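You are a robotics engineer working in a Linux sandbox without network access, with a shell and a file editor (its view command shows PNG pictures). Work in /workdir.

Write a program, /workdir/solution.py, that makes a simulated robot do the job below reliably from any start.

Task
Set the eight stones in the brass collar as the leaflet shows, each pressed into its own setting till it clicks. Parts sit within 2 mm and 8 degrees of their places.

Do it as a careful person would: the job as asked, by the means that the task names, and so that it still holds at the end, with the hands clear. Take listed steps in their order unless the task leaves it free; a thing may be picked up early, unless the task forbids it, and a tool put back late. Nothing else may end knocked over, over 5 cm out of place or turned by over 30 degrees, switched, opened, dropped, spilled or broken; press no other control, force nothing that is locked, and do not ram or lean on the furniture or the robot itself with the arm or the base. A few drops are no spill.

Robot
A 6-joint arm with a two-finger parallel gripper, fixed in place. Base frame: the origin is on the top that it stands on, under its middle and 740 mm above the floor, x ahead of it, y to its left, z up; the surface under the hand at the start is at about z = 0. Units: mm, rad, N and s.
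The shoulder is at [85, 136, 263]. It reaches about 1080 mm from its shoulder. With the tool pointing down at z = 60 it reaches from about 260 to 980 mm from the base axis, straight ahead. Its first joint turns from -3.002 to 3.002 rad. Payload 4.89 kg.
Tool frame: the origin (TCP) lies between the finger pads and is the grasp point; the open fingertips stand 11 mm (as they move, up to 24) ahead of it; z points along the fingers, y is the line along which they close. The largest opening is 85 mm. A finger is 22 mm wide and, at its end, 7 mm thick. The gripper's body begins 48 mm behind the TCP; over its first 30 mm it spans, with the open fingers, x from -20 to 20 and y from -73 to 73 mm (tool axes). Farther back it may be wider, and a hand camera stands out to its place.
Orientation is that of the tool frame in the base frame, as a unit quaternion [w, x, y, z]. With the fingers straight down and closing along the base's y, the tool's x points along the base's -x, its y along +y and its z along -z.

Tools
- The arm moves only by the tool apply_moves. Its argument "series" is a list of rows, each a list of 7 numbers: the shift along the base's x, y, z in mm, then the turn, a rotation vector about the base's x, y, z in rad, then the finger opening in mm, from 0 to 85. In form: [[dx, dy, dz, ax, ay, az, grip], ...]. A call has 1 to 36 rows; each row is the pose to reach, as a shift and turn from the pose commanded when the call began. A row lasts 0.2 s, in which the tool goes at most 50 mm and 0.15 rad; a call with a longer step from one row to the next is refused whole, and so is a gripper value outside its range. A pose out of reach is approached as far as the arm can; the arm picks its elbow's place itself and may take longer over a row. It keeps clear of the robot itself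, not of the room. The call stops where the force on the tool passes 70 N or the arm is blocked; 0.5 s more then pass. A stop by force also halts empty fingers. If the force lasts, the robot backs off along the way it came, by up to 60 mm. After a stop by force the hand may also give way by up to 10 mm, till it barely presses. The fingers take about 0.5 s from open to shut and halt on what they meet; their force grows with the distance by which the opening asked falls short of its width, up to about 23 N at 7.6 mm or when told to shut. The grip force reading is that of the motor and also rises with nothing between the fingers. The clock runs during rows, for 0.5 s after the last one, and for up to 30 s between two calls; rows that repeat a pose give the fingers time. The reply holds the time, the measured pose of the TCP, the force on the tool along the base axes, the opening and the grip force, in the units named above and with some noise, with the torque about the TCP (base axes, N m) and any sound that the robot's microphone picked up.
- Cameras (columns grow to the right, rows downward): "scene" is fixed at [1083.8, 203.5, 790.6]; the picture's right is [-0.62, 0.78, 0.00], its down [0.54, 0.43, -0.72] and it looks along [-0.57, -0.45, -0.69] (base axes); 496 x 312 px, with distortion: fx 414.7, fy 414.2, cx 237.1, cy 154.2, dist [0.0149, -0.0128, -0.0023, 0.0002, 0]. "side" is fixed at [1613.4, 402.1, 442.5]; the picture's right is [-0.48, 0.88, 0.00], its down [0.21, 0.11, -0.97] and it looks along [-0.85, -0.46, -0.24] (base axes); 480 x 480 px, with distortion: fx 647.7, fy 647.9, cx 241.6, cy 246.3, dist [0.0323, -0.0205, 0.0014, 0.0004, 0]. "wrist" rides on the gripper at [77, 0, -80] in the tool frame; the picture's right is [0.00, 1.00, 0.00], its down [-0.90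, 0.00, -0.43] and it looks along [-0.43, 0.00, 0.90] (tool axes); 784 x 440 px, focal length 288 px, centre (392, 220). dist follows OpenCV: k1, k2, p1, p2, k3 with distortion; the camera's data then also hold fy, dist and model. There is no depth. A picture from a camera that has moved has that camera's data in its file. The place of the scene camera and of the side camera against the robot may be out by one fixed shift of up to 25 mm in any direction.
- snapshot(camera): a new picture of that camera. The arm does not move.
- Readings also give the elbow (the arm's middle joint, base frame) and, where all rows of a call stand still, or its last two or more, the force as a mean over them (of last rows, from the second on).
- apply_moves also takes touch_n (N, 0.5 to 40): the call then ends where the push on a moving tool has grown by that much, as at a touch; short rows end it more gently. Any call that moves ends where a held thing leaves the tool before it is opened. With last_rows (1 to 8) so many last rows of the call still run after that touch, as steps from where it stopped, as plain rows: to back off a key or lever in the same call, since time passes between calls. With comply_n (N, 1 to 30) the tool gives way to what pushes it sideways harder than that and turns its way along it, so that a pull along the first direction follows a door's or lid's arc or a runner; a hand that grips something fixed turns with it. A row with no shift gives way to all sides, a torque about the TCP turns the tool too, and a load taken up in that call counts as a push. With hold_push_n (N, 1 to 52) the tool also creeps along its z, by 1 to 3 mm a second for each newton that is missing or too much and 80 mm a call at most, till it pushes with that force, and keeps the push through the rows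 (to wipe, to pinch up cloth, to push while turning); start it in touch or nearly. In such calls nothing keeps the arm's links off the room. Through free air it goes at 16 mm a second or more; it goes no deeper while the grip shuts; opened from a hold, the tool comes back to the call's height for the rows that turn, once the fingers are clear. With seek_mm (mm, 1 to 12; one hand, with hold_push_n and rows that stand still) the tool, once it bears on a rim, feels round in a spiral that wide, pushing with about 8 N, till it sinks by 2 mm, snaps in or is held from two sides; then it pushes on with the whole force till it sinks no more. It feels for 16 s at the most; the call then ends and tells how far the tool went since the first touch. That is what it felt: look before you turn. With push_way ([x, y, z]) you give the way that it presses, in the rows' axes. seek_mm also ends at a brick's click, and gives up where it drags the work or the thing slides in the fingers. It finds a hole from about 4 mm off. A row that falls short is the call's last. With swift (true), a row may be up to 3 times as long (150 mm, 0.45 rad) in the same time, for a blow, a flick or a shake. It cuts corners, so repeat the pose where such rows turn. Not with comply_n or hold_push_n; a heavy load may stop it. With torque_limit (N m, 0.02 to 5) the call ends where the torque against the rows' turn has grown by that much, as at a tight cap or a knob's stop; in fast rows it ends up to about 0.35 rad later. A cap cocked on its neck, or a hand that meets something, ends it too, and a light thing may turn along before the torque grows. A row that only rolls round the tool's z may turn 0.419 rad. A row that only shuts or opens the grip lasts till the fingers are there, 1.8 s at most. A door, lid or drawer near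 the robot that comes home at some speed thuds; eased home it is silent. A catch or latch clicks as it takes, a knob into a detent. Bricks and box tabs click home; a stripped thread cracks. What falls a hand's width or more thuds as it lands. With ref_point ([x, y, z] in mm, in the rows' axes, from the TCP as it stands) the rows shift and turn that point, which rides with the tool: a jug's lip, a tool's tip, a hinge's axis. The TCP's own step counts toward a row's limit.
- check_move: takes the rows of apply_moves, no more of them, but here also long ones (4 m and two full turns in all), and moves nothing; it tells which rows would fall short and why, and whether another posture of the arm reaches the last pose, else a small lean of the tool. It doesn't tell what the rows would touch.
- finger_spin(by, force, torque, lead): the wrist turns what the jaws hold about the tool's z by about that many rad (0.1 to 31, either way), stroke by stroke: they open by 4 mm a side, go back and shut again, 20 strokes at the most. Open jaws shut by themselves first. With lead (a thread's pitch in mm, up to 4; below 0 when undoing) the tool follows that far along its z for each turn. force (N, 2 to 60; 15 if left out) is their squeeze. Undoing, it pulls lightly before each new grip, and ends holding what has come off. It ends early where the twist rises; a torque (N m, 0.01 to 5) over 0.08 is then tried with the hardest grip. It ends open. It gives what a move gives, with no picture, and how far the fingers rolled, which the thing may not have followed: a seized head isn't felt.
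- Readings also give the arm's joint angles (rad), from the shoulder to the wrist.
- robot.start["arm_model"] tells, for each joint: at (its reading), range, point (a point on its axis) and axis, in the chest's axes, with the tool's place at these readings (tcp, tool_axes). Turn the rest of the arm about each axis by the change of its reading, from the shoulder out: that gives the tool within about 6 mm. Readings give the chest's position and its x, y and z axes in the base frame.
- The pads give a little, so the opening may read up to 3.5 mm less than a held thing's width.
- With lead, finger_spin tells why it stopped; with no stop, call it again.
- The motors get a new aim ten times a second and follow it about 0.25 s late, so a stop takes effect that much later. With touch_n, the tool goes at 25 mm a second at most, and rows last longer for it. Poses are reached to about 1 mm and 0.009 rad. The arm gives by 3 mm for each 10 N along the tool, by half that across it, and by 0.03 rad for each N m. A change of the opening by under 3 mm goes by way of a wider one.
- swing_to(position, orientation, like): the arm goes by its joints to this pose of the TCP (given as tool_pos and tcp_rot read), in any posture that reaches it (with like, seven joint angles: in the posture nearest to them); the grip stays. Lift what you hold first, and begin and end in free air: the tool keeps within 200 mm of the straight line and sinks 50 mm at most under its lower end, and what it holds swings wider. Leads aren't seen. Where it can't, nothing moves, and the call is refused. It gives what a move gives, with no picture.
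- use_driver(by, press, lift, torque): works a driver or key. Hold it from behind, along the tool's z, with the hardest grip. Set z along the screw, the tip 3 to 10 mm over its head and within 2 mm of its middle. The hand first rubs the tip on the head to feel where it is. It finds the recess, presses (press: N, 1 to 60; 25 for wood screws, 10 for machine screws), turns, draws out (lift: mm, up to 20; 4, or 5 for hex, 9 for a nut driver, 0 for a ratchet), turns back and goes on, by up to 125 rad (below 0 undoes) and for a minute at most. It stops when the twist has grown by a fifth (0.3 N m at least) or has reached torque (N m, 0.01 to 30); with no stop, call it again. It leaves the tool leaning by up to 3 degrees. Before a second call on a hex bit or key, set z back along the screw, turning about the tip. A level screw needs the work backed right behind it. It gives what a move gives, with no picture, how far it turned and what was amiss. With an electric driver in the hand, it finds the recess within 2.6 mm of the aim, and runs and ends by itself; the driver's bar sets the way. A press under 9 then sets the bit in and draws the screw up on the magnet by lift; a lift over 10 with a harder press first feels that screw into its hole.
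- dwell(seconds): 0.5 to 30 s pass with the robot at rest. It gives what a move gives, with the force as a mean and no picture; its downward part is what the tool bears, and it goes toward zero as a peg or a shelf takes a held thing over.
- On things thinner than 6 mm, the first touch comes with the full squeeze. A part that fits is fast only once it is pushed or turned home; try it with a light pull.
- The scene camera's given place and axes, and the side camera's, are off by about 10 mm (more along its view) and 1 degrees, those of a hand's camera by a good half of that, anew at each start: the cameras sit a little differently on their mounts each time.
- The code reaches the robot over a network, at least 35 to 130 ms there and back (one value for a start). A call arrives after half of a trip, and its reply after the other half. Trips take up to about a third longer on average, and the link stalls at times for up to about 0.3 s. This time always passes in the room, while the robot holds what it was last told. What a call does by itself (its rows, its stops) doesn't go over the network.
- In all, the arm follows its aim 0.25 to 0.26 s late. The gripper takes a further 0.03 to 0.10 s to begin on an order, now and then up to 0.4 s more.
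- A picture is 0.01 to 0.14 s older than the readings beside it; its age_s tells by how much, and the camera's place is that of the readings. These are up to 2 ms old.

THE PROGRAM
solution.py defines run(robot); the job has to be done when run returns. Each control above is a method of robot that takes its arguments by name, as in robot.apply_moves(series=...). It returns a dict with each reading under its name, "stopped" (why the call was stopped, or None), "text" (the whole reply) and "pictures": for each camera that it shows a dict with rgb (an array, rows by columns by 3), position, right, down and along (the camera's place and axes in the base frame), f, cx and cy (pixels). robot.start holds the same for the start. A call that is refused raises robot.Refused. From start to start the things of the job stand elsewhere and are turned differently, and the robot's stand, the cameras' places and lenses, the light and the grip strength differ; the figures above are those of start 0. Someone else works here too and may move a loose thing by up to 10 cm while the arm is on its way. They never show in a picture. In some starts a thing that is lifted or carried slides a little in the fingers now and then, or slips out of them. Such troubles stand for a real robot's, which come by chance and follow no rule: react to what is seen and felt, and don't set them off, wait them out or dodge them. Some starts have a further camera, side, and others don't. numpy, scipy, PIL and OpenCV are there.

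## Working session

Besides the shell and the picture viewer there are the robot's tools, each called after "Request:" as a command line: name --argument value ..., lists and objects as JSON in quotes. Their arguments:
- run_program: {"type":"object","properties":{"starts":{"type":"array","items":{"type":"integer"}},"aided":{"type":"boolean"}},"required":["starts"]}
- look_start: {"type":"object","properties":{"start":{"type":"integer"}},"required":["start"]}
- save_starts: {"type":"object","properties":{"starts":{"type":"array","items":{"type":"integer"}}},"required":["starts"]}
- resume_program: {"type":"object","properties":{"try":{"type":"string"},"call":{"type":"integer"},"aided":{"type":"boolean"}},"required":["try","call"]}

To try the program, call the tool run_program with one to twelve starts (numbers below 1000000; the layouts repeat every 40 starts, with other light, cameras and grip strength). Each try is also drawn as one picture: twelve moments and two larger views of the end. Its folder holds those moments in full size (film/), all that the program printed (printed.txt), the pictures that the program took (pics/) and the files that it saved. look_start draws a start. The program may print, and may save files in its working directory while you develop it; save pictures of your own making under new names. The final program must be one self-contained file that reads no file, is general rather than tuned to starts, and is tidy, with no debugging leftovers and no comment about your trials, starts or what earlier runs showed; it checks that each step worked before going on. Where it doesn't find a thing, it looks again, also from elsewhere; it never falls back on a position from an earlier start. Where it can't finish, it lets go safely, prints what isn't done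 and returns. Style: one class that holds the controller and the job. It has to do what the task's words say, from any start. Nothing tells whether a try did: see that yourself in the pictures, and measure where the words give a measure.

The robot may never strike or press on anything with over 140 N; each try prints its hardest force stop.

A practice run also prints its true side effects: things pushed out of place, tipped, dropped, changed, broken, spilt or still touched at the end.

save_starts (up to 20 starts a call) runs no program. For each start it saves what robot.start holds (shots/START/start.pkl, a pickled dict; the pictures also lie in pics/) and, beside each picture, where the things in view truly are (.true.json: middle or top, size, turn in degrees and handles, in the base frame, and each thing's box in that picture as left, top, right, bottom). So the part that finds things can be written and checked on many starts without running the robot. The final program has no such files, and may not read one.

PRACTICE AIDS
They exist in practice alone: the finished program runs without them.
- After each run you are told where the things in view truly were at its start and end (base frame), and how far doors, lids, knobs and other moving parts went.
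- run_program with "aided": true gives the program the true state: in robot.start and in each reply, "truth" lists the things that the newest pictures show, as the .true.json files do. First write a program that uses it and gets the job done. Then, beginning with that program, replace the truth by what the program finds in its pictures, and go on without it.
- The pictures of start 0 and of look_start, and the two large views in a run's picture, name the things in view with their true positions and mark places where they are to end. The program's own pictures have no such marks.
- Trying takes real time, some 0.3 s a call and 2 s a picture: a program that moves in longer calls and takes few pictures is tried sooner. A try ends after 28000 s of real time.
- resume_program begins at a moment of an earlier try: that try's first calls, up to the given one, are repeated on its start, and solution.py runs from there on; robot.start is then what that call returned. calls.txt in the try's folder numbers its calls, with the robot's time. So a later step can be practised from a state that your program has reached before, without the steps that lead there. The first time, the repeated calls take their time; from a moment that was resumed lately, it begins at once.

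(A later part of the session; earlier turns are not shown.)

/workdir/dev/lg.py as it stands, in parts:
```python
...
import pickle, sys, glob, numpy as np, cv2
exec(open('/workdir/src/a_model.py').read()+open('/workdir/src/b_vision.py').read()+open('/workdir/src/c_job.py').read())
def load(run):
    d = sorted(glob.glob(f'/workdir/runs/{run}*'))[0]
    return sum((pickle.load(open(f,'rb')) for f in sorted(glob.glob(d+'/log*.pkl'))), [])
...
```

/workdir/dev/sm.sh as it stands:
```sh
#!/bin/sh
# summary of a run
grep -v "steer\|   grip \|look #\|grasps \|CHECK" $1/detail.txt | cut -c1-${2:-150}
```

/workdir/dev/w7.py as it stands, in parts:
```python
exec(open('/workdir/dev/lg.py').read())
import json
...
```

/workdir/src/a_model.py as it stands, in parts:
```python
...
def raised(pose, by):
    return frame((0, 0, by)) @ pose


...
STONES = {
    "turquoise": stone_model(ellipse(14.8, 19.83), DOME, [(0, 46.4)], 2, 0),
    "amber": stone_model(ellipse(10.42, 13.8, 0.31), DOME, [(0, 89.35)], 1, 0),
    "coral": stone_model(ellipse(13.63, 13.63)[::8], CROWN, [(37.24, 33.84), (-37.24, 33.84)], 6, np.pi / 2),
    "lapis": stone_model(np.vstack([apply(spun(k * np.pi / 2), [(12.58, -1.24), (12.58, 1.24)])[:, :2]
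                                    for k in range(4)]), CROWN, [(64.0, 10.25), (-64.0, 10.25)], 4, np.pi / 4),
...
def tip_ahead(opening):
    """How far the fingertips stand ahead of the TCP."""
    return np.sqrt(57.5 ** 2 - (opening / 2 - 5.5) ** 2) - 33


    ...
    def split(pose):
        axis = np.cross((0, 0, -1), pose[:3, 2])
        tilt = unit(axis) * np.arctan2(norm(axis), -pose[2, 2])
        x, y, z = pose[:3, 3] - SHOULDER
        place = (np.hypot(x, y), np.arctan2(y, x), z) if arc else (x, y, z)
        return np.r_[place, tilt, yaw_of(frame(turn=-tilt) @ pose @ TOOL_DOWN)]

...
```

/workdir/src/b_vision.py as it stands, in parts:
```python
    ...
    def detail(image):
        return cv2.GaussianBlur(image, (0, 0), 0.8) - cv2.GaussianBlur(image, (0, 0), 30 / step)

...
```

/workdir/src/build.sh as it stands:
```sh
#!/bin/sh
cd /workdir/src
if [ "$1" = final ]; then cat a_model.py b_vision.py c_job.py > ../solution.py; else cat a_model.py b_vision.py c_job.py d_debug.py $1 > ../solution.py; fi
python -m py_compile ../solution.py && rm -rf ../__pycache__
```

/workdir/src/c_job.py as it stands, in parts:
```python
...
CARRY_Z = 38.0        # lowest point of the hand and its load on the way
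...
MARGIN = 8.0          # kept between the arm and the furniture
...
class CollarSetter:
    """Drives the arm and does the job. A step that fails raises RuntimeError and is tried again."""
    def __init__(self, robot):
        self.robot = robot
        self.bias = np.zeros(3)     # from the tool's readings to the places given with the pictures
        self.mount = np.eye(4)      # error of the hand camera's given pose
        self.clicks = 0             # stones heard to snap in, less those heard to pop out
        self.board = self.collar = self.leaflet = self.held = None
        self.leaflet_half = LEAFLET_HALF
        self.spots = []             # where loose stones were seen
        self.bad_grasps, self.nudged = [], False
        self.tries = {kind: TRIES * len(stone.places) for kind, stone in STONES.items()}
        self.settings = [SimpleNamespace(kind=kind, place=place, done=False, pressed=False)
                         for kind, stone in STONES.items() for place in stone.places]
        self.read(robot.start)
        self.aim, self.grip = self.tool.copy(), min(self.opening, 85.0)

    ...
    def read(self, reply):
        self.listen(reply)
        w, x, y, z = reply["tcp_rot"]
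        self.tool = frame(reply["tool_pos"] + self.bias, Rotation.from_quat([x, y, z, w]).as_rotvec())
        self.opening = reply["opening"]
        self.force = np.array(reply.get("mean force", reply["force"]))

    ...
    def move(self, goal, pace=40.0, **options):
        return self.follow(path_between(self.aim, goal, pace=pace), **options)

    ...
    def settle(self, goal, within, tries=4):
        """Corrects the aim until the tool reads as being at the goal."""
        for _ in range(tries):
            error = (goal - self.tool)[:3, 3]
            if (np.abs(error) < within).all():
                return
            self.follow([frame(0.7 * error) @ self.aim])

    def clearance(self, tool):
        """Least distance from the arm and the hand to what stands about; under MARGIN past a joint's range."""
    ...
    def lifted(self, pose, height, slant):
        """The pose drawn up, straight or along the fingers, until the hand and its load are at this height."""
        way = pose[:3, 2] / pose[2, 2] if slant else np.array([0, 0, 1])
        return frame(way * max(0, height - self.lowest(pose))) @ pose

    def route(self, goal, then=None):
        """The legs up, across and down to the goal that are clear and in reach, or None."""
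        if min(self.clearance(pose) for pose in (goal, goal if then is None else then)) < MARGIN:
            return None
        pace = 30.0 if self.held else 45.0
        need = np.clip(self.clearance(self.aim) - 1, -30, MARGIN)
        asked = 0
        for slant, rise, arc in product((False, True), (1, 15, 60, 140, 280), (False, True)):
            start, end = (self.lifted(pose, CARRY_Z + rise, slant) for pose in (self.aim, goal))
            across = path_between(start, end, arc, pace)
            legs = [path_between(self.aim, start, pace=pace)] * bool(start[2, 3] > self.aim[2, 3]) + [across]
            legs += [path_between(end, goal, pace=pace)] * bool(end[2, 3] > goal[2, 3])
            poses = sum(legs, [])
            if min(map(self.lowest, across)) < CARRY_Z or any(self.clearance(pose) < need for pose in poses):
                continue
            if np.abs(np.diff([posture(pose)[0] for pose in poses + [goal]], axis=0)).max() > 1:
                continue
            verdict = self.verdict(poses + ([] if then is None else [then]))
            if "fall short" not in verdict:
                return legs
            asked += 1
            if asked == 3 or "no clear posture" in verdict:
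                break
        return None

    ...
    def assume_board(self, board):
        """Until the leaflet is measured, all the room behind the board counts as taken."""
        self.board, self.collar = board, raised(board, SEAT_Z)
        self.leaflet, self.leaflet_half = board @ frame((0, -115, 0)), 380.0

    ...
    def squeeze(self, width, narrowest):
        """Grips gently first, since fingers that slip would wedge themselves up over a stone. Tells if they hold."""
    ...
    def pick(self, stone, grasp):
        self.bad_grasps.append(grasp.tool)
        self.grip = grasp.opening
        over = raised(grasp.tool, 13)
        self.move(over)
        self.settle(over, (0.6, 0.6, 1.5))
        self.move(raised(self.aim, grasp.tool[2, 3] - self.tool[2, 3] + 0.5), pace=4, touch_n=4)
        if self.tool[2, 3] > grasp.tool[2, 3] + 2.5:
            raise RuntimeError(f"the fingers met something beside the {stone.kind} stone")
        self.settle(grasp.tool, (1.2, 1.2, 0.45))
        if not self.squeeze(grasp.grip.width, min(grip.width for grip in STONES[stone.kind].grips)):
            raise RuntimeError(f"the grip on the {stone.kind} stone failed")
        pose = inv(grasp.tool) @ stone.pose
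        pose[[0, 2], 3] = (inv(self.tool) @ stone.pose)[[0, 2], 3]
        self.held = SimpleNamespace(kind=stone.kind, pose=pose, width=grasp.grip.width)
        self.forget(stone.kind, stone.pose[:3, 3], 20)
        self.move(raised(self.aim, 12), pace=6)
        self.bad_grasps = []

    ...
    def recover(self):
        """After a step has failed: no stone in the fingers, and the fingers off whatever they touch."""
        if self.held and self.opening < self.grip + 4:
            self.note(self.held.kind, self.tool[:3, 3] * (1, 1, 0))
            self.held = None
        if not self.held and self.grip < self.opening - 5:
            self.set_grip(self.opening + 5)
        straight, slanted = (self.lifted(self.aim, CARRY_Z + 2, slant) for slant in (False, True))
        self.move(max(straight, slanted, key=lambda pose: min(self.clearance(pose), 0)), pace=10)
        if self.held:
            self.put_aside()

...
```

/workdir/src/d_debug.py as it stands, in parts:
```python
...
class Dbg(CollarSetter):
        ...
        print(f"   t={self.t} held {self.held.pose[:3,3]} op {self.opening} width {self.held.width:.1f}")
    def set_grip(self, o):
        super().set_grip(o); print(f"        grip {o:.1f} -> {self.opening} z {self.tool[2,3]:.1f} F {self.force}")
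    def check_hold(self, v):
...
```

```bash
cd /workdir && python - <<'EOF'
d=open('src/d_debug.py').read()
d=d.replace('''    def set_grip(self, o):
''','''    def settle(self, goal, *a):
        before = (self.tool-goal)[:3,3]; n = self.calls; super().settle(goal, *a)
        print(f"        settle {before} -> {(self.tool-goal)[:3,3]} aim {(self.aim-goal)[:3,3]} in {self.calls-n} bias {self.bias}")
    calls = 0
    def follow(self, *a, **k):
        self.calls += 1; return super().follow(*a, **k)
    def set_grip(self, o):
''')
open('src/d_debug.py','w').write(d)
EOF
sed -i 's/grep -v "steer\\|/grep -v "settle\\|steer\\|/' dev/sm.sh; sh src/build.sh; grep -v "steer\|look #\|CHECK\|MEASURE\|grasps\|   grip \|collar \[" runs/030_start269/detail.txt | cut -c1-170 | sed -n 2,70p
```

```text
== t=39.0 turquoise clicks 0
      WAY [0.] [tilt 1 z 0.0 q [0.97 1.  ]] [tilt 180 z -3.5 q []]
      refit turquoise n=2 [222.0 -659.7 -0.0 yaw -22.0 tilt 0.0] q 0.96 (free z 0.0 tilt 1 q 0.96) | err [ 1.   0.3 -0.5] tilt 0
      refit turquoise n=3 [221.9 -659.7 0.0 yaw -22.7 tilt 0.0] q 0.91 (free z 0.1 tilt 1 q 0.89) | err [ 0.9  0.3 -0.5] tilt 0
   t=50.1 PICK cost 0.0 ready True cramped False lean 0 tilt 0
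   t=58.2 held [ 0.14  0.   27.84] op 29.9 width 29.6
   t=63.0 heard None stop stopped in row 15: the held thing left the tool; the command z 66.4 F [0.0, -0.8, -0.3] op 18.0
Trouble: stopped in row 15: the held thing left the tool
== t=63.7 turquoise clicks 0
      WAY [14.] [tilt 9 z 16.1 q [0.74 0.96]] [tilt 171 z 14.0 q []]
      WAY [14.] [tilt 9 z 15.7 q [0.68 1.   0.78]] [tilt 171 z 14.0 q [0.98]]
      refit turquoise n=2 [211.0 -557.4 28.2 yaw -127.1 tilt 170.4] q 0.91 (free z 14.0 tilt 170 q 0.91) | err [ 0.3  0.4 -2.2] tilt 10 WRONG
      refit turquoise n=3 [210.9 -557.1 28.3 yaw -127.1 tilt 171.6] q 0.42 (free z 14.3 tilt 172 q 0.42) | err [ 0.3  0.6 -2.1] tilt 10 WRONG
   t=79.5 PICK cost 70.0 ready False cramped False lean 41 tilt 172
   t=87.5 held [-0.97  0.   18.14] op 30.0 width 29.6
   t=87.5 ASIDE
   t=94.4 heard None stop stopped in row 6: the force on the tool changed by as much a z 53.9 F [-0.7, 0.3, 0.4] op 30.0
      aside lean 41
== t=96.9 turquoise clicks 0
      WAY [19.2] [tilt 8 z 33.9 q [0.18 0.84]] [tilt 173 z 31.3 q [0.82 0.97]] [tilt 91 z 18.9 q [0.36 0.34]]
      WAY [19.2] [tilt 7 z 34.0 q [0.18 0.82 0.04]] [tilt 173 z 31.6 q [0.83 0.1  0.89]] [tilt 91 z 19.0 q [0.89 0.36 0.33]] [tilt 90 z 19.0 q []]
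      refit turquoise n=2 [107.2 -504.4 38.6 yaw 82.3 tilt 91.8] q 0.97 (free z 18.9 tilt 92 q 0.97) | err [ 0.7 -0.3  0.4] tilt 90
      refit turquoise n=3 [107.2 -504.4 38.6 yaw 82.3 tilt 91.8] q 0.01 (free z 18.9 tilt 92 q 0.01) | err [-24.3   9.8  12.4] tilt 180 WRONG
Trouble: the turquoise stone is no longer where it was
== t=119.3 turquoise clicks 0
      WAY [19.2] [tilt 1 z 22.0 q [0.88 0.88]] [tilt 178 z 18.4 q []]
      WAY [19.2] [tilt 1 z 21.7 q [0.87 0.86 0.87]] [tilt 179 z 18.6 q [0.9]]
      refit turquoise n=2 [138.7 -514.7 31.8 yaw -158.4 tilt 178.6] q 0.89 (free z 18.5 tilt 179 q 0.89) | err [ 0.6  0.4 -0.7] tilt 180
      refit turquoise n=3 [138.7 -514.6 31.9 yaw -157.8 tilt 178.3] q 0.88 (free z 18.6 tilt 178 q 0.88) | err [ 0.5  0.3 -0.6] tilt 180
   t=131.3 PICK cost 66.1 ready False cramped False lean 41 tilt 178
   t=140.0 held [ 0.9   0.   16.29] op 40.0 width 39.7
   t=140.0 ASIDE
   t=147.3 heard None stop stopped in row 6: the force on the tool changed by as much a z 44.2 F [0.9, 1.3, 0.0] op 40.0
      aside lean 50
== t=149.8 turquoise clicks 0
      WAY [19.2] [tilt 11 z 31.4 q [0.13 0.89]] [tilt 170 z 29.6 q [0.78 0.8 ]] [tilt 90 z 19.3 q [0.41 0.42]]
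      WAY [19.2] [tilt 10 z 30.7 q [0.12 0.88 0.19]] [tilt 172 z 28.5 q [0.74 0.27 0.79]] [tilt 90 z 19.3 q [0.98 0.44 0.44]] [tilt 90 z 19.7 q []]
      refit turquoise n=2 [109.7 -504.5 34.1 yaw -17.2 tilt 89.1] q 0.79 (free z 19.2 tilt 89 q 0.79) | err [0.2 0.5 0.2] tilt 90
      refit turquoise n=3 [109.6 -504.7 33.7 yaw -14.7 tilt 88.8] q 0.81 (free z 18.8 tilt 89 q 0.81) | err [ 0.1  0.3 -0.1] tilt 90
   t=163.9 PICK cost 21.7 ready False cramped False lean 42 tilt 89
   t=171.6 held [-3.16 -0.   22.85] op 38.9 width 39.0
   t=171.6 ASIDE
   t=179.0 heard None stop stopped in row 6: the force on the tool changed by as much a z 42.5 F [0.6, -0.1, 1.1] op 38.9
      aside lean 47
== t=181.5 turquoise clicks 0
      WAY [19.2] [tilt 1 z 19.5 q [0.99 0.98]] [tilt 177 z 15.7 q []]
      refit turquoise n=2 [112.7 -497.6 19.2 yaw 88.8 tilt 0.0] q 0.98 (free z 19.5 tilt 1 q 0.98) | err [ 0.7  0.4 -0.3] tilt 0
      refit turquoise n=3 [112.7 -497.5 19.2 yaw 88.6 tilt 0.0] q 0.98 (free z 19.7 tilt 1 q 0.98) | err [ 0.7  0.5 -0.3] tilt 0
   t=191.1 PICK cost 0.0 ready True cramped False lean 0 tilt 0
   t=198.5 held [ 0.29  0.   27.82] op 29.9 width 29.6
      HOLD turquoise True moved [-0.53  0.06  0.  ] turn -0.5 q 0.83
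   t=209.8 heard snap stop  z 44.4 F [1.3, 0.5, 0.9] op 29.9
== t=212.3 amber clicks 1
      WAY [0.] [tilt 2 z 0.3 q [1.   0.94]] [tilt 178 z -3.4 q []]
      refit amber n=2 [38.6 -349.9 0.0 yaw 110.8 tilt 0.0] q 0.94 (free z 0.3 tilt 3 q 0.92) | err [ 0.6  0.1 -0.5] tilt 0
      refit amber n=3 [38.5 -349.9 -0.0 yaw 111.2 tilt 0.0] q 0.94 (free z -0.3 tilt 2 q 0.92) | err [ 0.5  0.1 -0.5] tilt 0
   t=221.5 PICK cost 13.8 ready False cramped False lean 17 tilt 0
   t=230.7 held [ 0.4  -0.   28.86] op 21.6 width 21.7
   t=230.7 ASIDE
   t=235.9 heard None stop stopped in row 6: the force on the tool changed by as much a z 46.5 F [0.2, 0.2, 0.5] op 21.6
      aside lean 17
== t=238.4 amber clicks 1
      WAY [19.2] [tilt 3 z 19.2 q [1. 1.]] [tilt 175 z 15.5 q []]
      refit amber n=2 [113.8 -500.0 19.2 yaw 141.1 tilt 0.0] q 0.94 (free z 19.0 tilt 4 q 1.00) | err [ 0.8 -0.  -0.3] tilt 0
      refit amber n=3 [113.8 -500.1 19.2 yaw 141.1 tilt 0.0] q 0.82 (free z 19.6 tilt 2 q 0.87) | err [ 0.8 -0.1 -0.3] tilt 0
   t=251.1 PICK cost 0.0 ready True cramped False lean 0 tilt 0
   t=258.2 held [-3.16 -0.   28.92] op 21.6 width 21.7
      HOLD amber False moved [4.   0.09 0.  ] turn -0.7 q 0.19
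   t=264.4 ASIDE
```

Request:
run_program --starts '[252]' --aided true

```text
start 252: the program ran to its end; ended at 545 s after 592 calls; force stops 0; side effects: none; picture: runs/031_start252/film.png
truly, at the start (base frame, mm): oval turquoise stone middle [85.0, -779.0, 11.0], turned 110.0 degrees; teardrop amber stone middle [255.0, -404.0, 7.0], turned 127.0 degrees; six-sided coral stone middle [261.0, -504.0, 7.0], turned 87.0 degrees; six-sided coral stone middle [-10.0, -868.0, 7.0], turned 156.0 degrees; square lapis stone middle [156.0, -634.0, 7.0], turned -63.0 degrees; square lapis stone middle [26.0, -358.0, 7.0], turned 16.0 degrees; round jade stone middle [231.0, -658.0, 7.0], turned -121.0 degrees; round jade stone middle [246.0, -249.0, 7.0], turned -50.0 degrees
truly, at the end (base frame, mm): oval turquoise stone middle [144.0, -500.0, 23.0], turned 91.0 degrees; teardrop amber stone middle [187.0, -500.0, 23.0], turned 90.0 degrees; six-sided coral stone middle [132.0, -537.0, 23.0], turned -150.0 degrees; six-sided coral stone middle [131.0, -463.0, 23.0], turned 150.0 degrees; square lapis stone middle [108.0, -564.0, 23.0], turned 91.0 degrees; square lapis stone middle [108.0, -436.0, 23.0], turned 90.0 degrees; round jade stone middle [79.0, -425.0, 23.0], turned 152.0 degrees; round jade stone middle [79.0, -576.0, 23.0], turned -16.0 degrees; brass collar middle [98.0, -500.0, 17.0], turned 90.0 degrees; leaflet middle [-150.0, -461.0, 133.0], turned 83.0 degrees; stone tray middle [104.0, -761.0, 5.0], turned 88.0 degrees; stone tray middle [110.0, -240.0, 5.0], turned 90.0 degrees
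All eight stones are set.
END t 545.0 clicks 8 looks 75
```

```bash
cd /workdir && grep  "settle\|PICK\|pick failed\|   grip \|^10 mount" runs/031_start252/detail.txt | grep -v "grip [3-9][0-9]\.[0-9] ->" | cut -c1-170 | head -90
```

```text
10 mount [ -2.07  -0.4  -16.59] [-8.95  2.78  3.59] collar [97.4 -500.5 16.8 yaw -90.0 tilt 0.0]
   t=50.2 PICK cost 0.0 ready True cramped False lean 0 tilt 0
        settle [-0.13  0.51 -1.2 ] -> [-0.13  0.51 -1.2 ] aim [0. 0. 0.] in 0 bias [ 1.27 -0.12 -2.45]
        settle [-0.63 -0.09  2.1 ] -> [ 0.17  0.51 -0.3 ] aim [ 0.4  -0.29 -0.26] in 2 bias [ 1.27 -0.12 -2.45]
        grip 26.1 -> 29.8 z 31.6 F [-0.13  0.35  0.1 ]
        grip 17.8 -> 29.8 z 31.7 F [-0.04  0.23  0.16]
        settle [ 0.64 -0.3  -0.02] -> [-0.26  0.3   0.78] aim [-0.45  0.21  0.01] in 1 bias [ 1.04 -0.54 -2.67]
   t=84.7 PICK cost 0.0 ready True cramped False lean 0 tilt 0
        settle [ 1.15 -0.25 -0.11] -> [-0.55  0.55 -0.41] aim [-1.05  0.83  0.29] in 2 bias [ 0.96  0.25 -2.46]
        settle [0.35 0.25 0.29] -> [0.35 0.25 0.29] aim [-1.05  0.83  1.2 ] in 0 bias [ 0.96  0.25 -2.46]
        grip 18.2 -> 20.7 z 29.7 F [-0.27  0.47  2.85]
        grip 14.7 -> 19.9 z 30.5 F [0.25 0.96 5.58]
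        grip 7.9 -> 19.3 z 31.0 F [-0.44  1.37  6.9 ]
      pick failed: op 19.3 width 21.7 off [0.25 0.25 2.79]
        grip 24.3 -> 24.5 z 31.0 F [-0.19  0.36  0.99]
   t=109.2 PICK cost 2.0 ready True cramped False lean 0 tilt 0
        settle [ 0.95 -0.33 -0.92] -> [-0.35 -0.33 -0.82] aim [-1.33  0.46  1.22] in 2 bias [-1.24 -1.13 -2.47]
        settle [-0.55  0.67  1.58] -> [-0.25 -0.43  0.38] aim [-0.94 -0.01  1.43] in 1 bias [-1.24 -1.13 -2.47]
        grip 18.2 -> 20.7 z 29.5 F [-0.22  0.55  3.04]
        grip 14.7 -> 19.9 z 30.6 F [-0.2   0.52  5.69]
        grip 7.9 -> 19.6 z 31.1 F [0.13 1.45 6.88]
      pick failed: op 19.6 width 21.7 off [-0.55 -0.73  2.88]
        grip 24.6 -> 24.3 z 31.0 F [-0.13  0.13  0.96]
        settle [-1.72 -0.28 -0.25] -> [0.48 0.42 0.35] aim [ 1.85 -0.09  0.69] in 2 bias [ 0.88  0.14 -2.51]
   t=154.6 PICK cost 10.0 ready True cramped False lean 0 tilt 0
        settle [ 0.62  0.   -0.28] -> [ 0.12 -0.4  -0.78] aim [-1.3  -0.15  0.45] in 3 bias [ 1.06 -0.1  -2.63]
        settle [-0.38 -1.1   1.02] -> [-0.28  0.2  -0.18] aim [-1.04  0.62  1.02] in 1 bias [ 1.06 -0.1  -2.63]
        grip 18.2 -> 21.4 z 28.2 F [-0.08  0.27  0.3 ]
        grip 9.4 -> 21.4 z 28.3 F [-0.21 -0.05  0.09]
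        settle [-0.27 -0.87 -0.39] -> [ 0.53 -0.17 -0.39] aim [-0.19  0.66  0.47] in 2 bias [ 1.21 -0.73 -2.39]
   t=189.2 PICK cost 0.1 ready True cramped False lean 0 tilt 0
        settle [ 0.35  1.16 -0.49] -> [ 0.55 -0.14 -0.19] aim [-0.24 -0.81  0.34] in 1 bias [-0.14 -1.96 -2.54]
        settle [-0.15 -2.14  0.41] -> [-0.35  0.06  0.41] aim [-0.13  0.69  0.75] in 1 bias [-0.14 -1.96 -2.54]
      pick failed: op 20.1 width 23.6 off [ 0.35 -0.04  3.81]
   t=210.0 PICK cost 0.1 ready True cramped False lean 0 tilt 0
        settle [-1.11  0.2  -0.34] -> [ 0.19 -0.2  -0.54] aim [1.07 0.43 0.41] in 2 bias [-1.25  0.18 -2.29]
        settle [ 0.09 -0.5   1.46] -> [0.59 1.   0.16] aim [1.   0.78 0.44] in 1 bias [-1.25  0.18 -2.29]
        grip 20.1 -> 23.7 z 29.0 F [-0.05 -0.04  0.77]
        grip 11.7 -> 23.7 z 29.0 F [-0.01  0.69  2.27]
        settle [-0.64 -0.02  0.96] -> [-0.24 -0.62  0.76] aim [ 1.03 -0.12 -1.2 ] in 2 bias [-0.16 -1.67 -2.33]
   t=246.3 PICK cost 1.9 ready True cramped False lean 0 tilt 0
        settle [-0.48 -0.05 -0.21] -> [-0.48 -0.05 -0.21] aim [ 0.  0. -0.] in 0 bias [-0.09 -1.77 -2.56]
        settle [-0.48  0.85 -1.21] -> [-0.58  0.75 -0.11] aim [ 0.33 -0.6   1.55] in 1 bias [-0.09 -1.77 -2.56]
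        grip 20.1 -> 24.1 z 27.9 F [-0.07  0.03 -0.05]
        grip 12.1 -> 24.1 z 28.9 F [-0.03  0.16  0.06]
        settle [-0.41  0.68  0.27] -> [1.19 0.38 0.37] aim [-0.61 -0.75 -0.45] in 2 bias [-0.24 -2.02 -2.37]
   t=280.1 PICK cost 13.8 ready False cramped False lean 17 tilt 0
        settle [0.04 0.41 0.79] -> [0.04 0.41 0.79] aim [0. 0. 0.] in 0 bias [ 0.28 -0.94 -2.81]
        settle [-0.26  0.01 -1.31] -> [ 0.84  0.71 -0.21] aim [ 0.19 -0.01  0.63] in 1 bias [ 0.28 -0.94 -2.81]
        grip 16.0 -> 19.8 z 27.9 F [-0.03  0.08  0.18]
        grip 7.8 -> 19.8 z 27.9 F [ 0.01  0.23 -0.03]
   t=303.7 PICK cost 0.2 ready True cramped False lean 0 tilt 0
        settle [-0.1  -2.24 -1.14] -> [-0.2  -0.24 -0.94] aim [0.07 1.57 0.8 ] in 1 bias [ 1.18 -0.43 -2.7 ]
        settle [-2.    0.76 -1.74] -> [-0.5   0.46  0.26] aim [1.47 1.04 3.46] in 1 bias [ 1.18 -0.43 -2.7 ]
        grip 16.0 -> 18.6 z 49.0 F [0.16 0.28 3.32]
        grip 6.6 -> 17.3 z 50.8 F [0.78 0.82 6.68]
      pick failed: op 17.3 width 19.5 off [-1.4   0.16  3.26]
        grip 22.3 -> 22.4 z 52.4 F [0.24 0.46 1.28]
   t=328.0 PICK cost 0.2 ready True cramped False lean 0 tilt 0
        settle [ 0.83 -0.23 -0.24] -> [-0.57 -0.03  0.96] aim [-0.58  0.16  0.17] in 1 bias [-0.28  0.96 -2.6 ]
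        settle [ 0.33  0.37 -1.14] -> [0.23 0.47 0.26] aim [-0.81 -0.1   0.51] in 1 bias [-0.28  0.96 -2.6 ]
        grip 16.0 -> 17.5 z 48.9 F [-0.27  0.59  3.41]
      pick failed: op 17.5 width 19.5 off [0.13 0.27 1.36]
        settle [-1.15  1.09 -0.91] -> [-0.45 -0.61  0.59] aim [ 0.81 -0.77  0.64] in 1 bias [-1.4  -0.16 -2.47]
   t=363.4 PICK cost 0.2 ready True cramped False lean 0 tilt 0
        settle [ 0.58 -1.06  0.2 ] -> [-0.22 -0.06  0.1 ] aim [-0.82  1.42 -0.29] in 2 bias [-1.45 -0.75 -2.55]
        settle [-0.82  0.54  0.4 ] -> [-0.82  0.54  0.4 ] aim [-0.82  1.42  0.11] in 0 bias [-1.45 -0.75 -2.55]
        grip 16.0 -> 18.6 z 49.0 F [-0.02  0.17  2.29]
        grip 6.6 -> 17.3 z 50.6 F [0.09 0.94 6.4 ]
      pick failed: op 17.3 width 19.5 off [-0.72 -0.26  3.1 ]
        grip 22.3 -> 22.4 z 53.1 F [-0.18  0.24  1.  ]
   t=386.1 PICK cost 0.2 ready True cramped False lean 0 tilt 0
        settle [-0.27 -1.12  0.79] -> [-0.07 -0.22 -0.71] aim [ 0.19  0.78 -0.55] in 1 bias [-0.06 -1.86 -2.46]
        settle [0.93 0.48 0.49] -> [-0.27  0.78  0.39] aim [-0.56  0.45  0.66] in 2 bias [-0.06 -1.86 -2.46]
        grip 16.0 -> 17.3 z 49.5 F [0.49 0.18 3.88]
      pick failed: op 17.3 width 19.5 off [-0.17  0.38  1.99]
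   t=407.2 PICK cost 3.7 ready True cramped False lean 0 tilt 0
        settle [-0.72  0.45  1.13] -> [-0.32 -0.05  0.63] aim [ 0.51 -0.32 -0.79] in 1 bias [-0.17  0.77 -2.32]
        settle [-0.32 -0.45 -1.07] -> [ 0.48  0.25 -0.17] aim [0.96 0.38 0.43] in 2 bias [-0.17  0.77 -2.32]
        grip 16.0 -> 19.9 z 47.3 F [-0.33 -0.07  0.03]
        grip 7.9 -> 19.9 z 47.8 F [ 0.05 -0.26 -0.06]
        settle [ 0.3  -0.9  -0.27] -> [-0.1  -0.5  -0.67] aim [-0.21  0.63  0.19] in 1 bias [-1.11  0.37 -2.52]
        grip 29.5 -> 29.9 z 44.2 F [-0.1  -0.29  0.28]
   t=447.0 PICK cost 0.2 ready True cramped False lean 0 tilt 0
        settle [-0.71 -0.22  0.08] -> [ 0.19  0.58 -0.62] aim [ 0.92  0.23 -0.18] in 2 bias [ 0.24  0.92 -2.38]
        settle [ 0.79 -0.52  1.08] -> [ 0.09 -1.02 -0.12] aim [0.36 0.59 0.19] in 1 bias [ 0.24  0.92 -2.38]
        grip 16.0 -> 20.1 z 28.2 F [ 0.17  0.05 -0.26]
        grip 8.1 -> 20.1 z 28.1 F [-0.07 -0.06 -0.11]
        settle [-0.23 -1.17 -0.08] -> [-0.03  0.43 -0.28] aim [0.16 0.82 0.06] in 1 bias [-0.65 -1.21 -2.56]
        grip 29.5 -> 30.1 z 44.5 F [-0.11 -0.14  0.08]
```

```bash
cd /workdir && cat > dev/w8.py <<'EOF'
exec(open('/workdir/dev/lg.py').read())
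import re,collections
rows=[];fails=collections.Counter();picks=collections.Counter()
for d in sorted(sum((glob.glob(f'runs/{p}_*') for p in sys.argv[1:]),[])):
    for blk in open(d+'/detail.txt').read().split('== t=')[1:]:
        kind=blk.split()[1]
        if 'ready True cramped' not in blk: continue
        picks[d]+=1
        if 'pick failed' in blk: fails[d]+=1; continue
        m=re.search(r'held \[\s*(\S+)\s+(\S+)\s+(\S+?)\s*\] op (\S+) width (\S+)',blk)
        if not m or 'HOLD '+kind+' True' not in blk: continue
        off=float(m.group(3))-tip_ahead(float(m.group(5)))-4
        st=re.findall(r'steer off \[\s*(\S+)\s+(\S+)\s+(\S+?)\s*\] aim .*? F \[\s*(\S+)\s+(\S+)\s+(\S+?)\s*\]',blk.split('   grip ')[-1] if False else blk[blk.index('HOLD'):].split('        grip ')[0])
        res='hand' if 'PRESS' not in blk and 'snap' in blk else 'press' if 'PRESS '+kind+' -> True' in blk else 'other'
        rows.append((kind,off,res,float(st[-1][2]) if st else np.nan,float(st[-1][5]) if st else np.nan,d))
print({d[5:]:(fails[d],picks[d]) for d in fails}, sum(picks.values()))
for lo in np.arange(-1.2,1.3,0.3):
    s=[r for r in rows if lo<=r[1]<lo+0.3]; print(round(lo,1),collections.Counter(r[2] for r in s))
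for k in STONES: print(k,collections.Counter(r[2] for r in rows if r[0]==k), 'end z hand',np.round(np.percentile([r[3] for r in rows if r[0]==k and r[2]=='hand'],(5,50,95)),1),'press',np.round([r[3] for r in rows if r[0]==k and r[2]=='press'],1))
print([r for r in rows if r[2]=='other'])
EOF
python dev/w8.py 028 029 030 031
```

```text
{'030_start252': (8, 16), '031_start252': (7, 15)} 324
-1.2 Counter()
-0.9 Counter({'press': 8})
-0.6 Counter({'press': 39, 'hand': 15})
-0.3 Counter({'hand': 61, 'press': 29})
0.0 Counter({'hand': 82, 'press': 11})
0.3 Counter({'hand': 29, 'press': 2})
0.6 Counter({'hand': 5})
0.9 Counter()
1.2 Counter({'hand': 2})
turquoise Counter({'hand': 30, 'press': 7}) end z hand [-0.5 -0.1  0.6] press [-0.8 -0.1  0.1  0.2 -0.6 -0.3  0.6]
amber Counter({'hand': 24, 'press': 13}) end z hand [-0.6  0.1  0.7] press [ 0.   1.4  0.6  1.9 -0.1 -0.2 -0.6 -0.1 -0.  -0.3 -0.3 -0.   0.4]
coral Counter({'hand': 48, 'press': 26}) end z hand [-0.7  0.   1.2] press [ 0.3 -0.5 -0.4 -0.1  0.4  0.4 -0.8  1.4 -0.5 -0.3 -0.3  0.4  0.6 -0.8
 -0.   0.   0.   0.1  0.2 -0.3 -0.2  0.1 -0.5  0.4 -0.3 -0. ]
lapis Counter({'hand': 56, 'press': 17}) end z hand [-0.6  0.   0.8] press [-0.4  0.4  0.3 -0.1 -0.3 -0.6 -0.   0.2  0.1  0.5 -0.5 -0.4 -0.  -0.3
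  0.1 -0.4  1. ]
jade Counter({'hand': 46, 'press': 26}) end z hand [-0.6 -0.1  0.5] press [ 0.4  0.1  0.3  0.8 -0.4  0.1 -0.3  0.  -0.3 -0.1 -0.6  0.   0.4 -0.2
  0.1  0.5 -0.8 -0.2  0.2 -0.5  0.1 -0.3 -0.2 -0.  -0.3  0. ]
[]
```

```bash
cd /workdir && grep -v "steer\|MEASURE\|grasps\|   grip \|collar \[" runs/030_start269/detail.txt | cut -c1-240 | awk '/t=251.1 PICK/,/coral clicks/' | head -50; echo; grep -v "MEASURE\|grasps\|collar \[\|look #" runs/030_start271/detail.txt | cut -c1-170 | awk '/== t=[0-9.]* turq/,/amber clicks/' | head -70
```

```text
   t=251.1 PICK cost 0.0 ready True cramped False lean 0 tilt 0
   t=258.2 held [-3.16 -0.   28.92] op 21.6 width 21.7
    look #43 t=264.4 insert/set_stone tool [ 233.4  -500.58   54.6 ]
      HOLD amber False moved [4.   0.09 0.  ] turn -0.7 q 0.19
   t=264.4 ASIDE
   t=269.3 heard None stop stopped in row 6: the force on the tool changed by as much a z 48.2 F [0.1, 0.7, 1.1] op 21.6
      aside lean 0
== t=271.8 amber clicks 1
    look #44 t=273.6 look_at/inspect tool [ 160.5  -475.24  123.93]
    look #45 t=277.2 look_at/look_aslant tool [  73.34 -525.11   98.13]
      WAY [19.2] [tilt 3 z 20.2 q [0.88 0.97]] [tilt 177 z 16.8 q []]
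      refit amber n=2 [114.0 -499.2 19.2 yaw -58.9 tilt 0.0] q 0.96 (free z 20.2 tilt 3 q 0.98) | err [ 0.  -0.2 -0.3] tilt 0
    look #46 t=280.5 approach/set_stone tool [ 112.1  -500.59   72.08]
      refit amber n=3 [114.0 -499.3 19.2 yaw -58.9 tilt 0.0] q 0.81 (free z 20.4 tilt 1 q 0.97) | err [-0.  -0.3 -0.3] tilt 0
   t=280.5 PICK cost 0.0 ready True cramped False lean 0 tilt 0
   t=287.4 held [-3.57  0.   28.47] op 21.7 width 21.7
    look #47 t=291.4 insert/set_stone tool [ 233.89 -500.24   53.69]
      HOLD amber True moved [-0.07 -0.1  -0.  ] turn 0.5 q 0.57
   t=296.8 heard snap stop  z 45.2 F [-0.7, 0.3, -1.4] op 21.7
== t=299.3 coral clicks 2

== t=36.5 turquoise clicks 0
      WAY [0.] [tilt 1 z -0.5 q [0.99 0.98]] [tilt 179 z -4.0 q []]
      refit turquoise n=2 [631.9 -196.1 -0.0 yaw 127.0 tilt 0.0] q 0.96 (free z -0.5 tilt 1 q 0.98) | err [-0.1 -0.1 -0.5] tilt 0
      refit turquoise n=3 [631.9 -196.2 -0.0 yaw 126.9 tilt 0.0] q 0.86 (free z -0.5 tilt 0 q 0.84) | err [-0.1 -0.2 -0.5] tilt 0
   t=48.1 PICK cost 1.8 ready True cramped False lean 0 tilt 0
        grip 26.1 -> 29.9 z 28.1 F [-0.04  0.07  0.56]
        grip 17.9 -> 29.9 z 28.2 F [0.01 0.02 0.33]
   t=55.9 held [ 3.52  0.   28.21] op 29.9 width 29.6
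   t=59.8 heard None stop stopped in row 1: the held thing left the tool; the commande z 67.6 F [0.2, 0.4, 0.2] op 18.3
Trouble: stopped in row 1: the held thing left the tool
== t=60.6 turquoise clicks 0
      WAY [16.4 20.2 16.4] [tilt 1 z 21.1 q [0.9  0.93]] [tilt 178 z 17.4 q []]
      refit turquoise n=2 [534.5 -128.6 20.2 yaw 174.3 tilt 0.0] q 0.86 (free z 21.1 tilt 1 q 0.89) | err [-0.5 -0.6 -0.3] tilt 0
      refit turquoise n=3 [534.6 -128.6 20.2 yaw 174.1 tilt 0.0] q 0.83 (free z 21.1 tilt 1 q 0.91) | err [-0.4 -0.6 -0.3] tilt 0
   t=71.3 PICK cost 0.0 ready True cramped False lean 0 tilt 0
        grip 26.1 -> 30.1 z 48.1 F [0.03 0.13 0.31]
        grip 18.1 -> 30.1 z 48.1 F [0.06 0.23 0.2 ]
   t=80.5 held [-0.04 -0.   27.92] op 30.1 width 29.6
      HOLD turquoise True moved [-0.08  0.1  -0.  ] turn -0.5 q 0.84
        steer off [0.04 0.17 5.98] aim [ 0.08 -0.14  5.5 ] F [-0.1  0.5 -0.7]
        steer off [0.04 0.07 4.48] aim [ 0.08 -0.14  4.5 ] F [-0.4 -0.6 -0.9]
        steer off [-0.16 -0.03  3.48] aim [ 0.08 -0.14  3.5 ] F [ 0.   0.1 -0.7]
        steer off [-0.16  0.17  2.18] aim [ 0.08 -0.14  2.5 ] F [ 0.3  0.1 -0.4]
        steer off [0.04 0.07 1.18] aim [ 0.08 -0.14  1.5 ] F [-1.4 -0.2 -1.2]
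        steer off [-0.26 -0.03  0.18] aim [ 0.08 -0.14  0.5 ] F [-1.1  0.   2. ]
   t=91.3 heard snap stop  z 44.9 F [0.5, -0.1, -0.3] op 30.1
        steer off [ 0.04 -0.13  0.58] aim [ 0.08 -0.14 -0.5 ] F [ 0.5 -0.1 -0.3]
   t=93.2 heard pop stop  z 44.2 F [-0.2, 0.8, -0.2] op 39.2
        grip 39.6 -> 39.2 z 44.1 F [0.08 0.1  0.19]
        steer off [0.14 0.06 2.16] aim [-0.07 -0.58  2.  ] F [ 0.3 -0.6 -0.2]
        steer off [0.04 0.16 0.96] aim [-0.07 -0.58  1.  ] F [-1.5 -0.1 -0.6]
        steer off [0.24 0.06 0.16] aim [-0.07 -0.58  0.  ] F [ 0.  -0.2 -0.2]
   t=101.5 heard snap stop  z 53.6 F [0.1, 0.1, 2.0] op 0.0
        steer off [-0.76  0.26 -0.14] aim [-0.07 -0.58 -1.  ] F [0.1 0.1 2. ]
   t=102.8 PRESS turquoise -> True
== t=102.8 amber clicks 1
```

```bash
cd /workdir && grep -v "steer\|MEASURE\|grasps\|collar \[" runs/030_start269/detail.txt | cut -c1-260 | grep -B14 -A16 "no way to the neck"; grep -B3 -A1 "HOLD amber False" runs/030_start245/detail.txt | cut -c1-150
```

```text
   t=519.0 heard snap stop  z 44.9 F [-1.1, -3.8, -1.2] op 17.4
        grip 27.6 -> 27.5 z 45.5 F [-0.5  -0.58  1.2 ]
== t=521.9 jade clicks 7
    look #72 t=526.4 look_at/inspect tool [  98.64 -282.22  106.2 ]
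    look #73 t=531.7 look_at/look_aslant tool [ 187.53 -259.16   77.9 ]
      WAY [4.] [tilt 2 z 3.4 q [1.   0.83]] [tilt 179 z 0.5 q []]
      refit jade n=2 [140.3 -247.8 4.0 yaw 1.5 tilt 0.0] q 0.86 (free z 3.4 tilt 1 q 0.82) | err [ 1.3  0.2 -0.5] tilt 0
    look #74 t=535.1 approach/set_stone tool [ 142.48 -250.48   55.65]
      refit jade n=3 [140.2 -247.8 4.0 yaw -10.9 tilt 0.0] q 0.82 (free z 3.2 tilt 2 q 0.83) | err [ 1.2  0.2 -0.5] tilt 0
   t=535.1 PICK cost 13.8 ready False cramped False lean 17 tilt 0
        grip 14.1 -> 18.1 z 32.0 F [-0.02  0.06 -0.09]
        grip 6.1 -> 18.1 z 32.0 F [-0.04 -0.16  0.04]
   t=543.3 held [ 3.51 -0.   28.16] op 18.1 width 17.6
   t=543.3 ASIDE
Trouble: there is no way to the neck form
   t=574.5 ASIDE
   t=579.9 heard None stop stopped in row 6: the force on the tool changed by as much a z 47.0 F [-0.2, -0.3, 0.0] op 18.1
        grip 30.1 -> 30.9 z 46.9 F [-0.07  0.03  0.14]
      aside lean 17
== t=582.4 jade clicks 7
    look #75 t=585.1 look_at/inspect tool [  63.93 -486.81  124.24]
    look #76 t=587.2 look_at/look_aslant tool [ 158.84 -505.62   97.87]
      WAY [19.2] [tilt 1 z 19.7 q [0.92 0.99]] [tilt 179 z 16.4 q []]
      refit jade n=2 [114.2 -499.7 19.2 yaw 8.4 tilt 0.0] q 0.96 (free z 19.7 tilt 1 q 0.94) | err [ 0.2  0.3 -0.3] tilt 0
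    look #77 t=589.9 approach/set_stone tool [ 114.22 -500.67   70.73]
      refit jade n=3 [114.4 -499.6 19.2 yaw 7.7 tilt 0.0] q 0.94 (free z 19.7 tilt 1 q 0.93) | err [ 0.4  0.4 -0.3] tilt 0
   t=589.9 PICK cost 0.1 ready True cramped False lean 0 tilt 0
        grip 14.1 -> 17.8 z 47.8 F [-0.03  0.16  0.05]
        grip 5.8 -> 17.8 z 47.8 F [-0.16  0.11  0.09]
   t=597.2 held [-0.05  0.   28.63] op 17.8 width 17.6
    look #78 t=601.5 insert/set_stone tool [ 129.35 -574.31   54.61]
        grip 10.0 -> 21.3 z 47.2 F [-0.06  0.03  0.06]
   t=110.4 held [-4.11  0.   27.96] op 21.3 width 21.7
    look #20 t=119.2 insert/set_stone tool [ 234.64 -472.88   53.31]
      HOLD amber False moved [ 2.99  0.18 -0.  ] turn -0.1 q 0.40
   t=119.2 ASIDE
```

```bash
cd /workdir && python - <<'EOF'
c=open('src/c_job.py').read()
def rep(s,old,new):
    assert s.count(old)==1,(old,s.count(old)); return s.replace(old,new)
c=rep(c,'''        self.bad_grasps, self.nudged = [], False
''','''        self.bad_grasps, self.nudged = [], False
        self.deeper = 0.1           # by which grasps are lowered; it grows when the fingers slip over a stone
''')
c=rep(c,'''        over = raised(grasp.tool, 13)
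        self.move(over)
        self.settle(over, (0.6, 0.6, 1.5))
        self.move(raised(self.aim, grasp.tool[2, 3] - self.tool[2, 3] + 0.5), pace=4, touch_n=4)
        if self.tool[2, 3] > grasp.tool[2, 3] + 2.5:
            raise RuntimeError(f"the fingers met something beside the {stone.kind} stone")
        self.settle(grasp.tool, (1.2, 1.2, 0.45))
        if not self.squeeze(grasp.grip.width, min(grip.width for grip in STONES[stone.kind].grips)):
''','''        over, down = raised(grasp.tool, 13), raised(grasp.tool, -self.deeper)
        self.move(over)
        self.settle(over, (0.6, 0.6, 1.5))
        self.move(raised(self.aim, down[2, 3] - self.tool[2, 3] + 0.5), pace=4, touch_n=4)
        if self.tool[2, 3] > grasp.tool[2, 3] + 2.5:
            raise RuntimeError(f"the fingers met something beside the {stone.kind} stone")
        self.settle(down, (1.2, 1.2, 0.45))
        if not self.squeeze(grasp.grip.width, min(grip.width for grip in STONES[stone.kind].grips)):
            self.deeper = min(self.deeper + 0.5 * grasp.ready, 1.1)
''')
c=rep(c,'''        pace = 30.0 if self.held else 45.0
        need = np.clip(self.clearance(self.aim) - 1, -30, MARGIN)
        asked = 0
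''','''        pace, asked = 30.0 if self.held else 45.0, 0
        tight = np.clip(min(self.clearance(self.aim), self.clearance(self.way_up())) - 1, -30, MARGIN)

        def clear(pose):
            return self.clearance(pose) >= (tight if norm((pose - self.aim)[:3, 3]) < 90 else MARGIN)

''')
c=rep(c,'''< CARRY_Z or any(self.clearance(pose) < need for pose in poses):''','''< CARRY_Z or not all(map(clear, poses)):''')
c=rep(c,'''    def route(self, goal, then=None):
''','''    def way_up(self):
        """The freest pose at carrying height to which the hand can be drawn."""
        poses = (self.lifted(self.aim, CARRY_Z + 1, slant) for slant in (False, True))
        return max(poses, key=lambda pose: min(self.clearance(pose), MARGIN))

    def route(self, goal, then=None):
''')
c=rep(c,'''        straight, slanted = (self.lifted(self.aim, CARRY_Z + 2, slant) for slant in (False, True))
        self.move(max(straight, slanted, key=lambda pose: min(self.clearance(pose), 0)), pace=10)
''','''        self.move(self.way_up(), pace=10)
''')
open('src/c_job.py','w').write(c)
EOF
sed -n '/def lifted/,/def travel/p' src/c_job.py; sh src/build.sh
```

```text
    def lifted(self, pose, height, slant):
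        """The pose drawn up, straight or along the fingers, until the hand and its load are at this height."""
        way = pose[:3, 2] / pose[2, 2] if slant else np.array([0, 0, 1])
        return frame(way * max(0, height - self.lowest(pose))) @ pose

    def way_up(self):
        """The freest pose at carrying height to which the hand can be drawn."""
        poses = (self.lifted(self.aim, CARRY_Z + 1, slant) for slant in (False, True))
        return max(poses, key=lambda pose: min(self.clearance(pose), MARGIN))

    def route(self, goal, then=None):
        """The legs up, across and down to the goal that are clear and in reach, or None."""
        if min(self.clearance(pose) for pose in (goal, goal if then is None else then)) < MARGIN:
            return None
        pace, asked = 30.0 if self.held else 45.0, 0
        tight = np.clip(min(self.clearance(self.aim), self.clearance(self.way_up())) - 1, -30, MARGIN)

        def clear(pose):
            return self.clearance(pose) >= (tight if norm((pose - self.aim)[:3, 3]) < 90 else MARGIN)

        for slant, rise, arc in product((False, True), (1, 15, 60, 140, 280), (False, True)):
            start, end = (self.lifted(pose, CARRY_Z + rise, slant) for pose in (self.aim, goal))
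            across = path_between(start, end, arc, pace)
            legs = [path_between(self.aim, start, pace=pace)] * bool(start[2, 3] > self.aim[2, 3]) + [across]
            legs += [path_between(end, goal, pace=pace)] * bool(end[2, 3] > goal[2, 3])
            poses = sum(legs, [])
            if min(map(self.lowest, across)) < CARRY_Z or not all(map(clear, poses)):
                continue
            if np.abs(np.diff([posture(pose)[0] for pose in poses + [goal]], axis=0)).max() > 1:
                continue
            verdict = self.verdict(poses + ([] if then is None else [then]))
            if "fall short" not in verdict:
                return legs
            asked += 1
            if asked == 3 or "no clear posture" in verdict:
                break
        return None

    def travel(self, goal, then=None, grip=None):
```

```bash
cd /workdir && python - <<'EOF'
c=open('src/c_job.py').read()
def rep(s,old,new):
    assert s.count(old)==1,(old,s.count(old)); return s.replace(old,new)
c=rep(c,'''        tight = np.clip(min(self.clearance(self.aim), self.clearance(self.way_up())) - 1, -30, MARGIN)

        def clear(pose):
            return self.clearance(pose) >= (tight if norm((pose - self.aim)[:3, 3]) < 90 else MARGIN)
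''','''        tight = max(min(self.clearance(self.aim), self.clearance(self.way_up())) - 1, -100)

        def clear(pose):
            """A hand that starts in a tight place must gain its margin as it goes."""
            return self.clearance(pose) >= min(tight + 0.3 * max(norm((pose - self.aim)[:3, 3]) - 60, 0), MARGIN)
''')
open('src/c_job.py','w').write(c)
EOF
cat > dev/w9.py <<'EOF'
exec(open('/workdir/dev/lg.py').read())
seen={}
for d in sorted(glob.glob('runs/02[1-9]_*')+glob.glob('runs/03*')):
    k=int(d.split('start')[1])%40
    if k in seen or not glob.glob(d+'/log00.pkl'): continue
    L=pickle.load(open(d+'/log00.pkl','rb'))
    if not L or L[-1].get('board') is None: continue
    s=pickle.load(open(f'shots/{k}/start.pkl','rb'))
    c=CollarSetter(SimpleNamespace(start=s)); c.assume_board(L[-1]['board']); seen[k]=round(c.clearance(c.aim))
print(sorted(seen.items()))
EOF
python dev/w9.py; sh src/build.sh
```

```text
[(1, 135), (2, 167), (3, 130), (4, 90), (5, 18), (6, 120), (7, 130), (8, 141), (9, 82), (10, -14), (11, 185), (12, 1), (13, 137), (14, 61), (15, 139), (16, -21), (17, 95), (18, 72), (19, 72), (20, 70), (21, 162), (22, 153), (23, 103), (24, 194), (25, 73), (26, 106), (27, 135), (28, 154), (29, 5), (30, 132), (31, 122), (32, -30), (33, 97), (34, 135), (35, 101), (36, 161), (37, -2), (38, 107), (39, 69)]
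```

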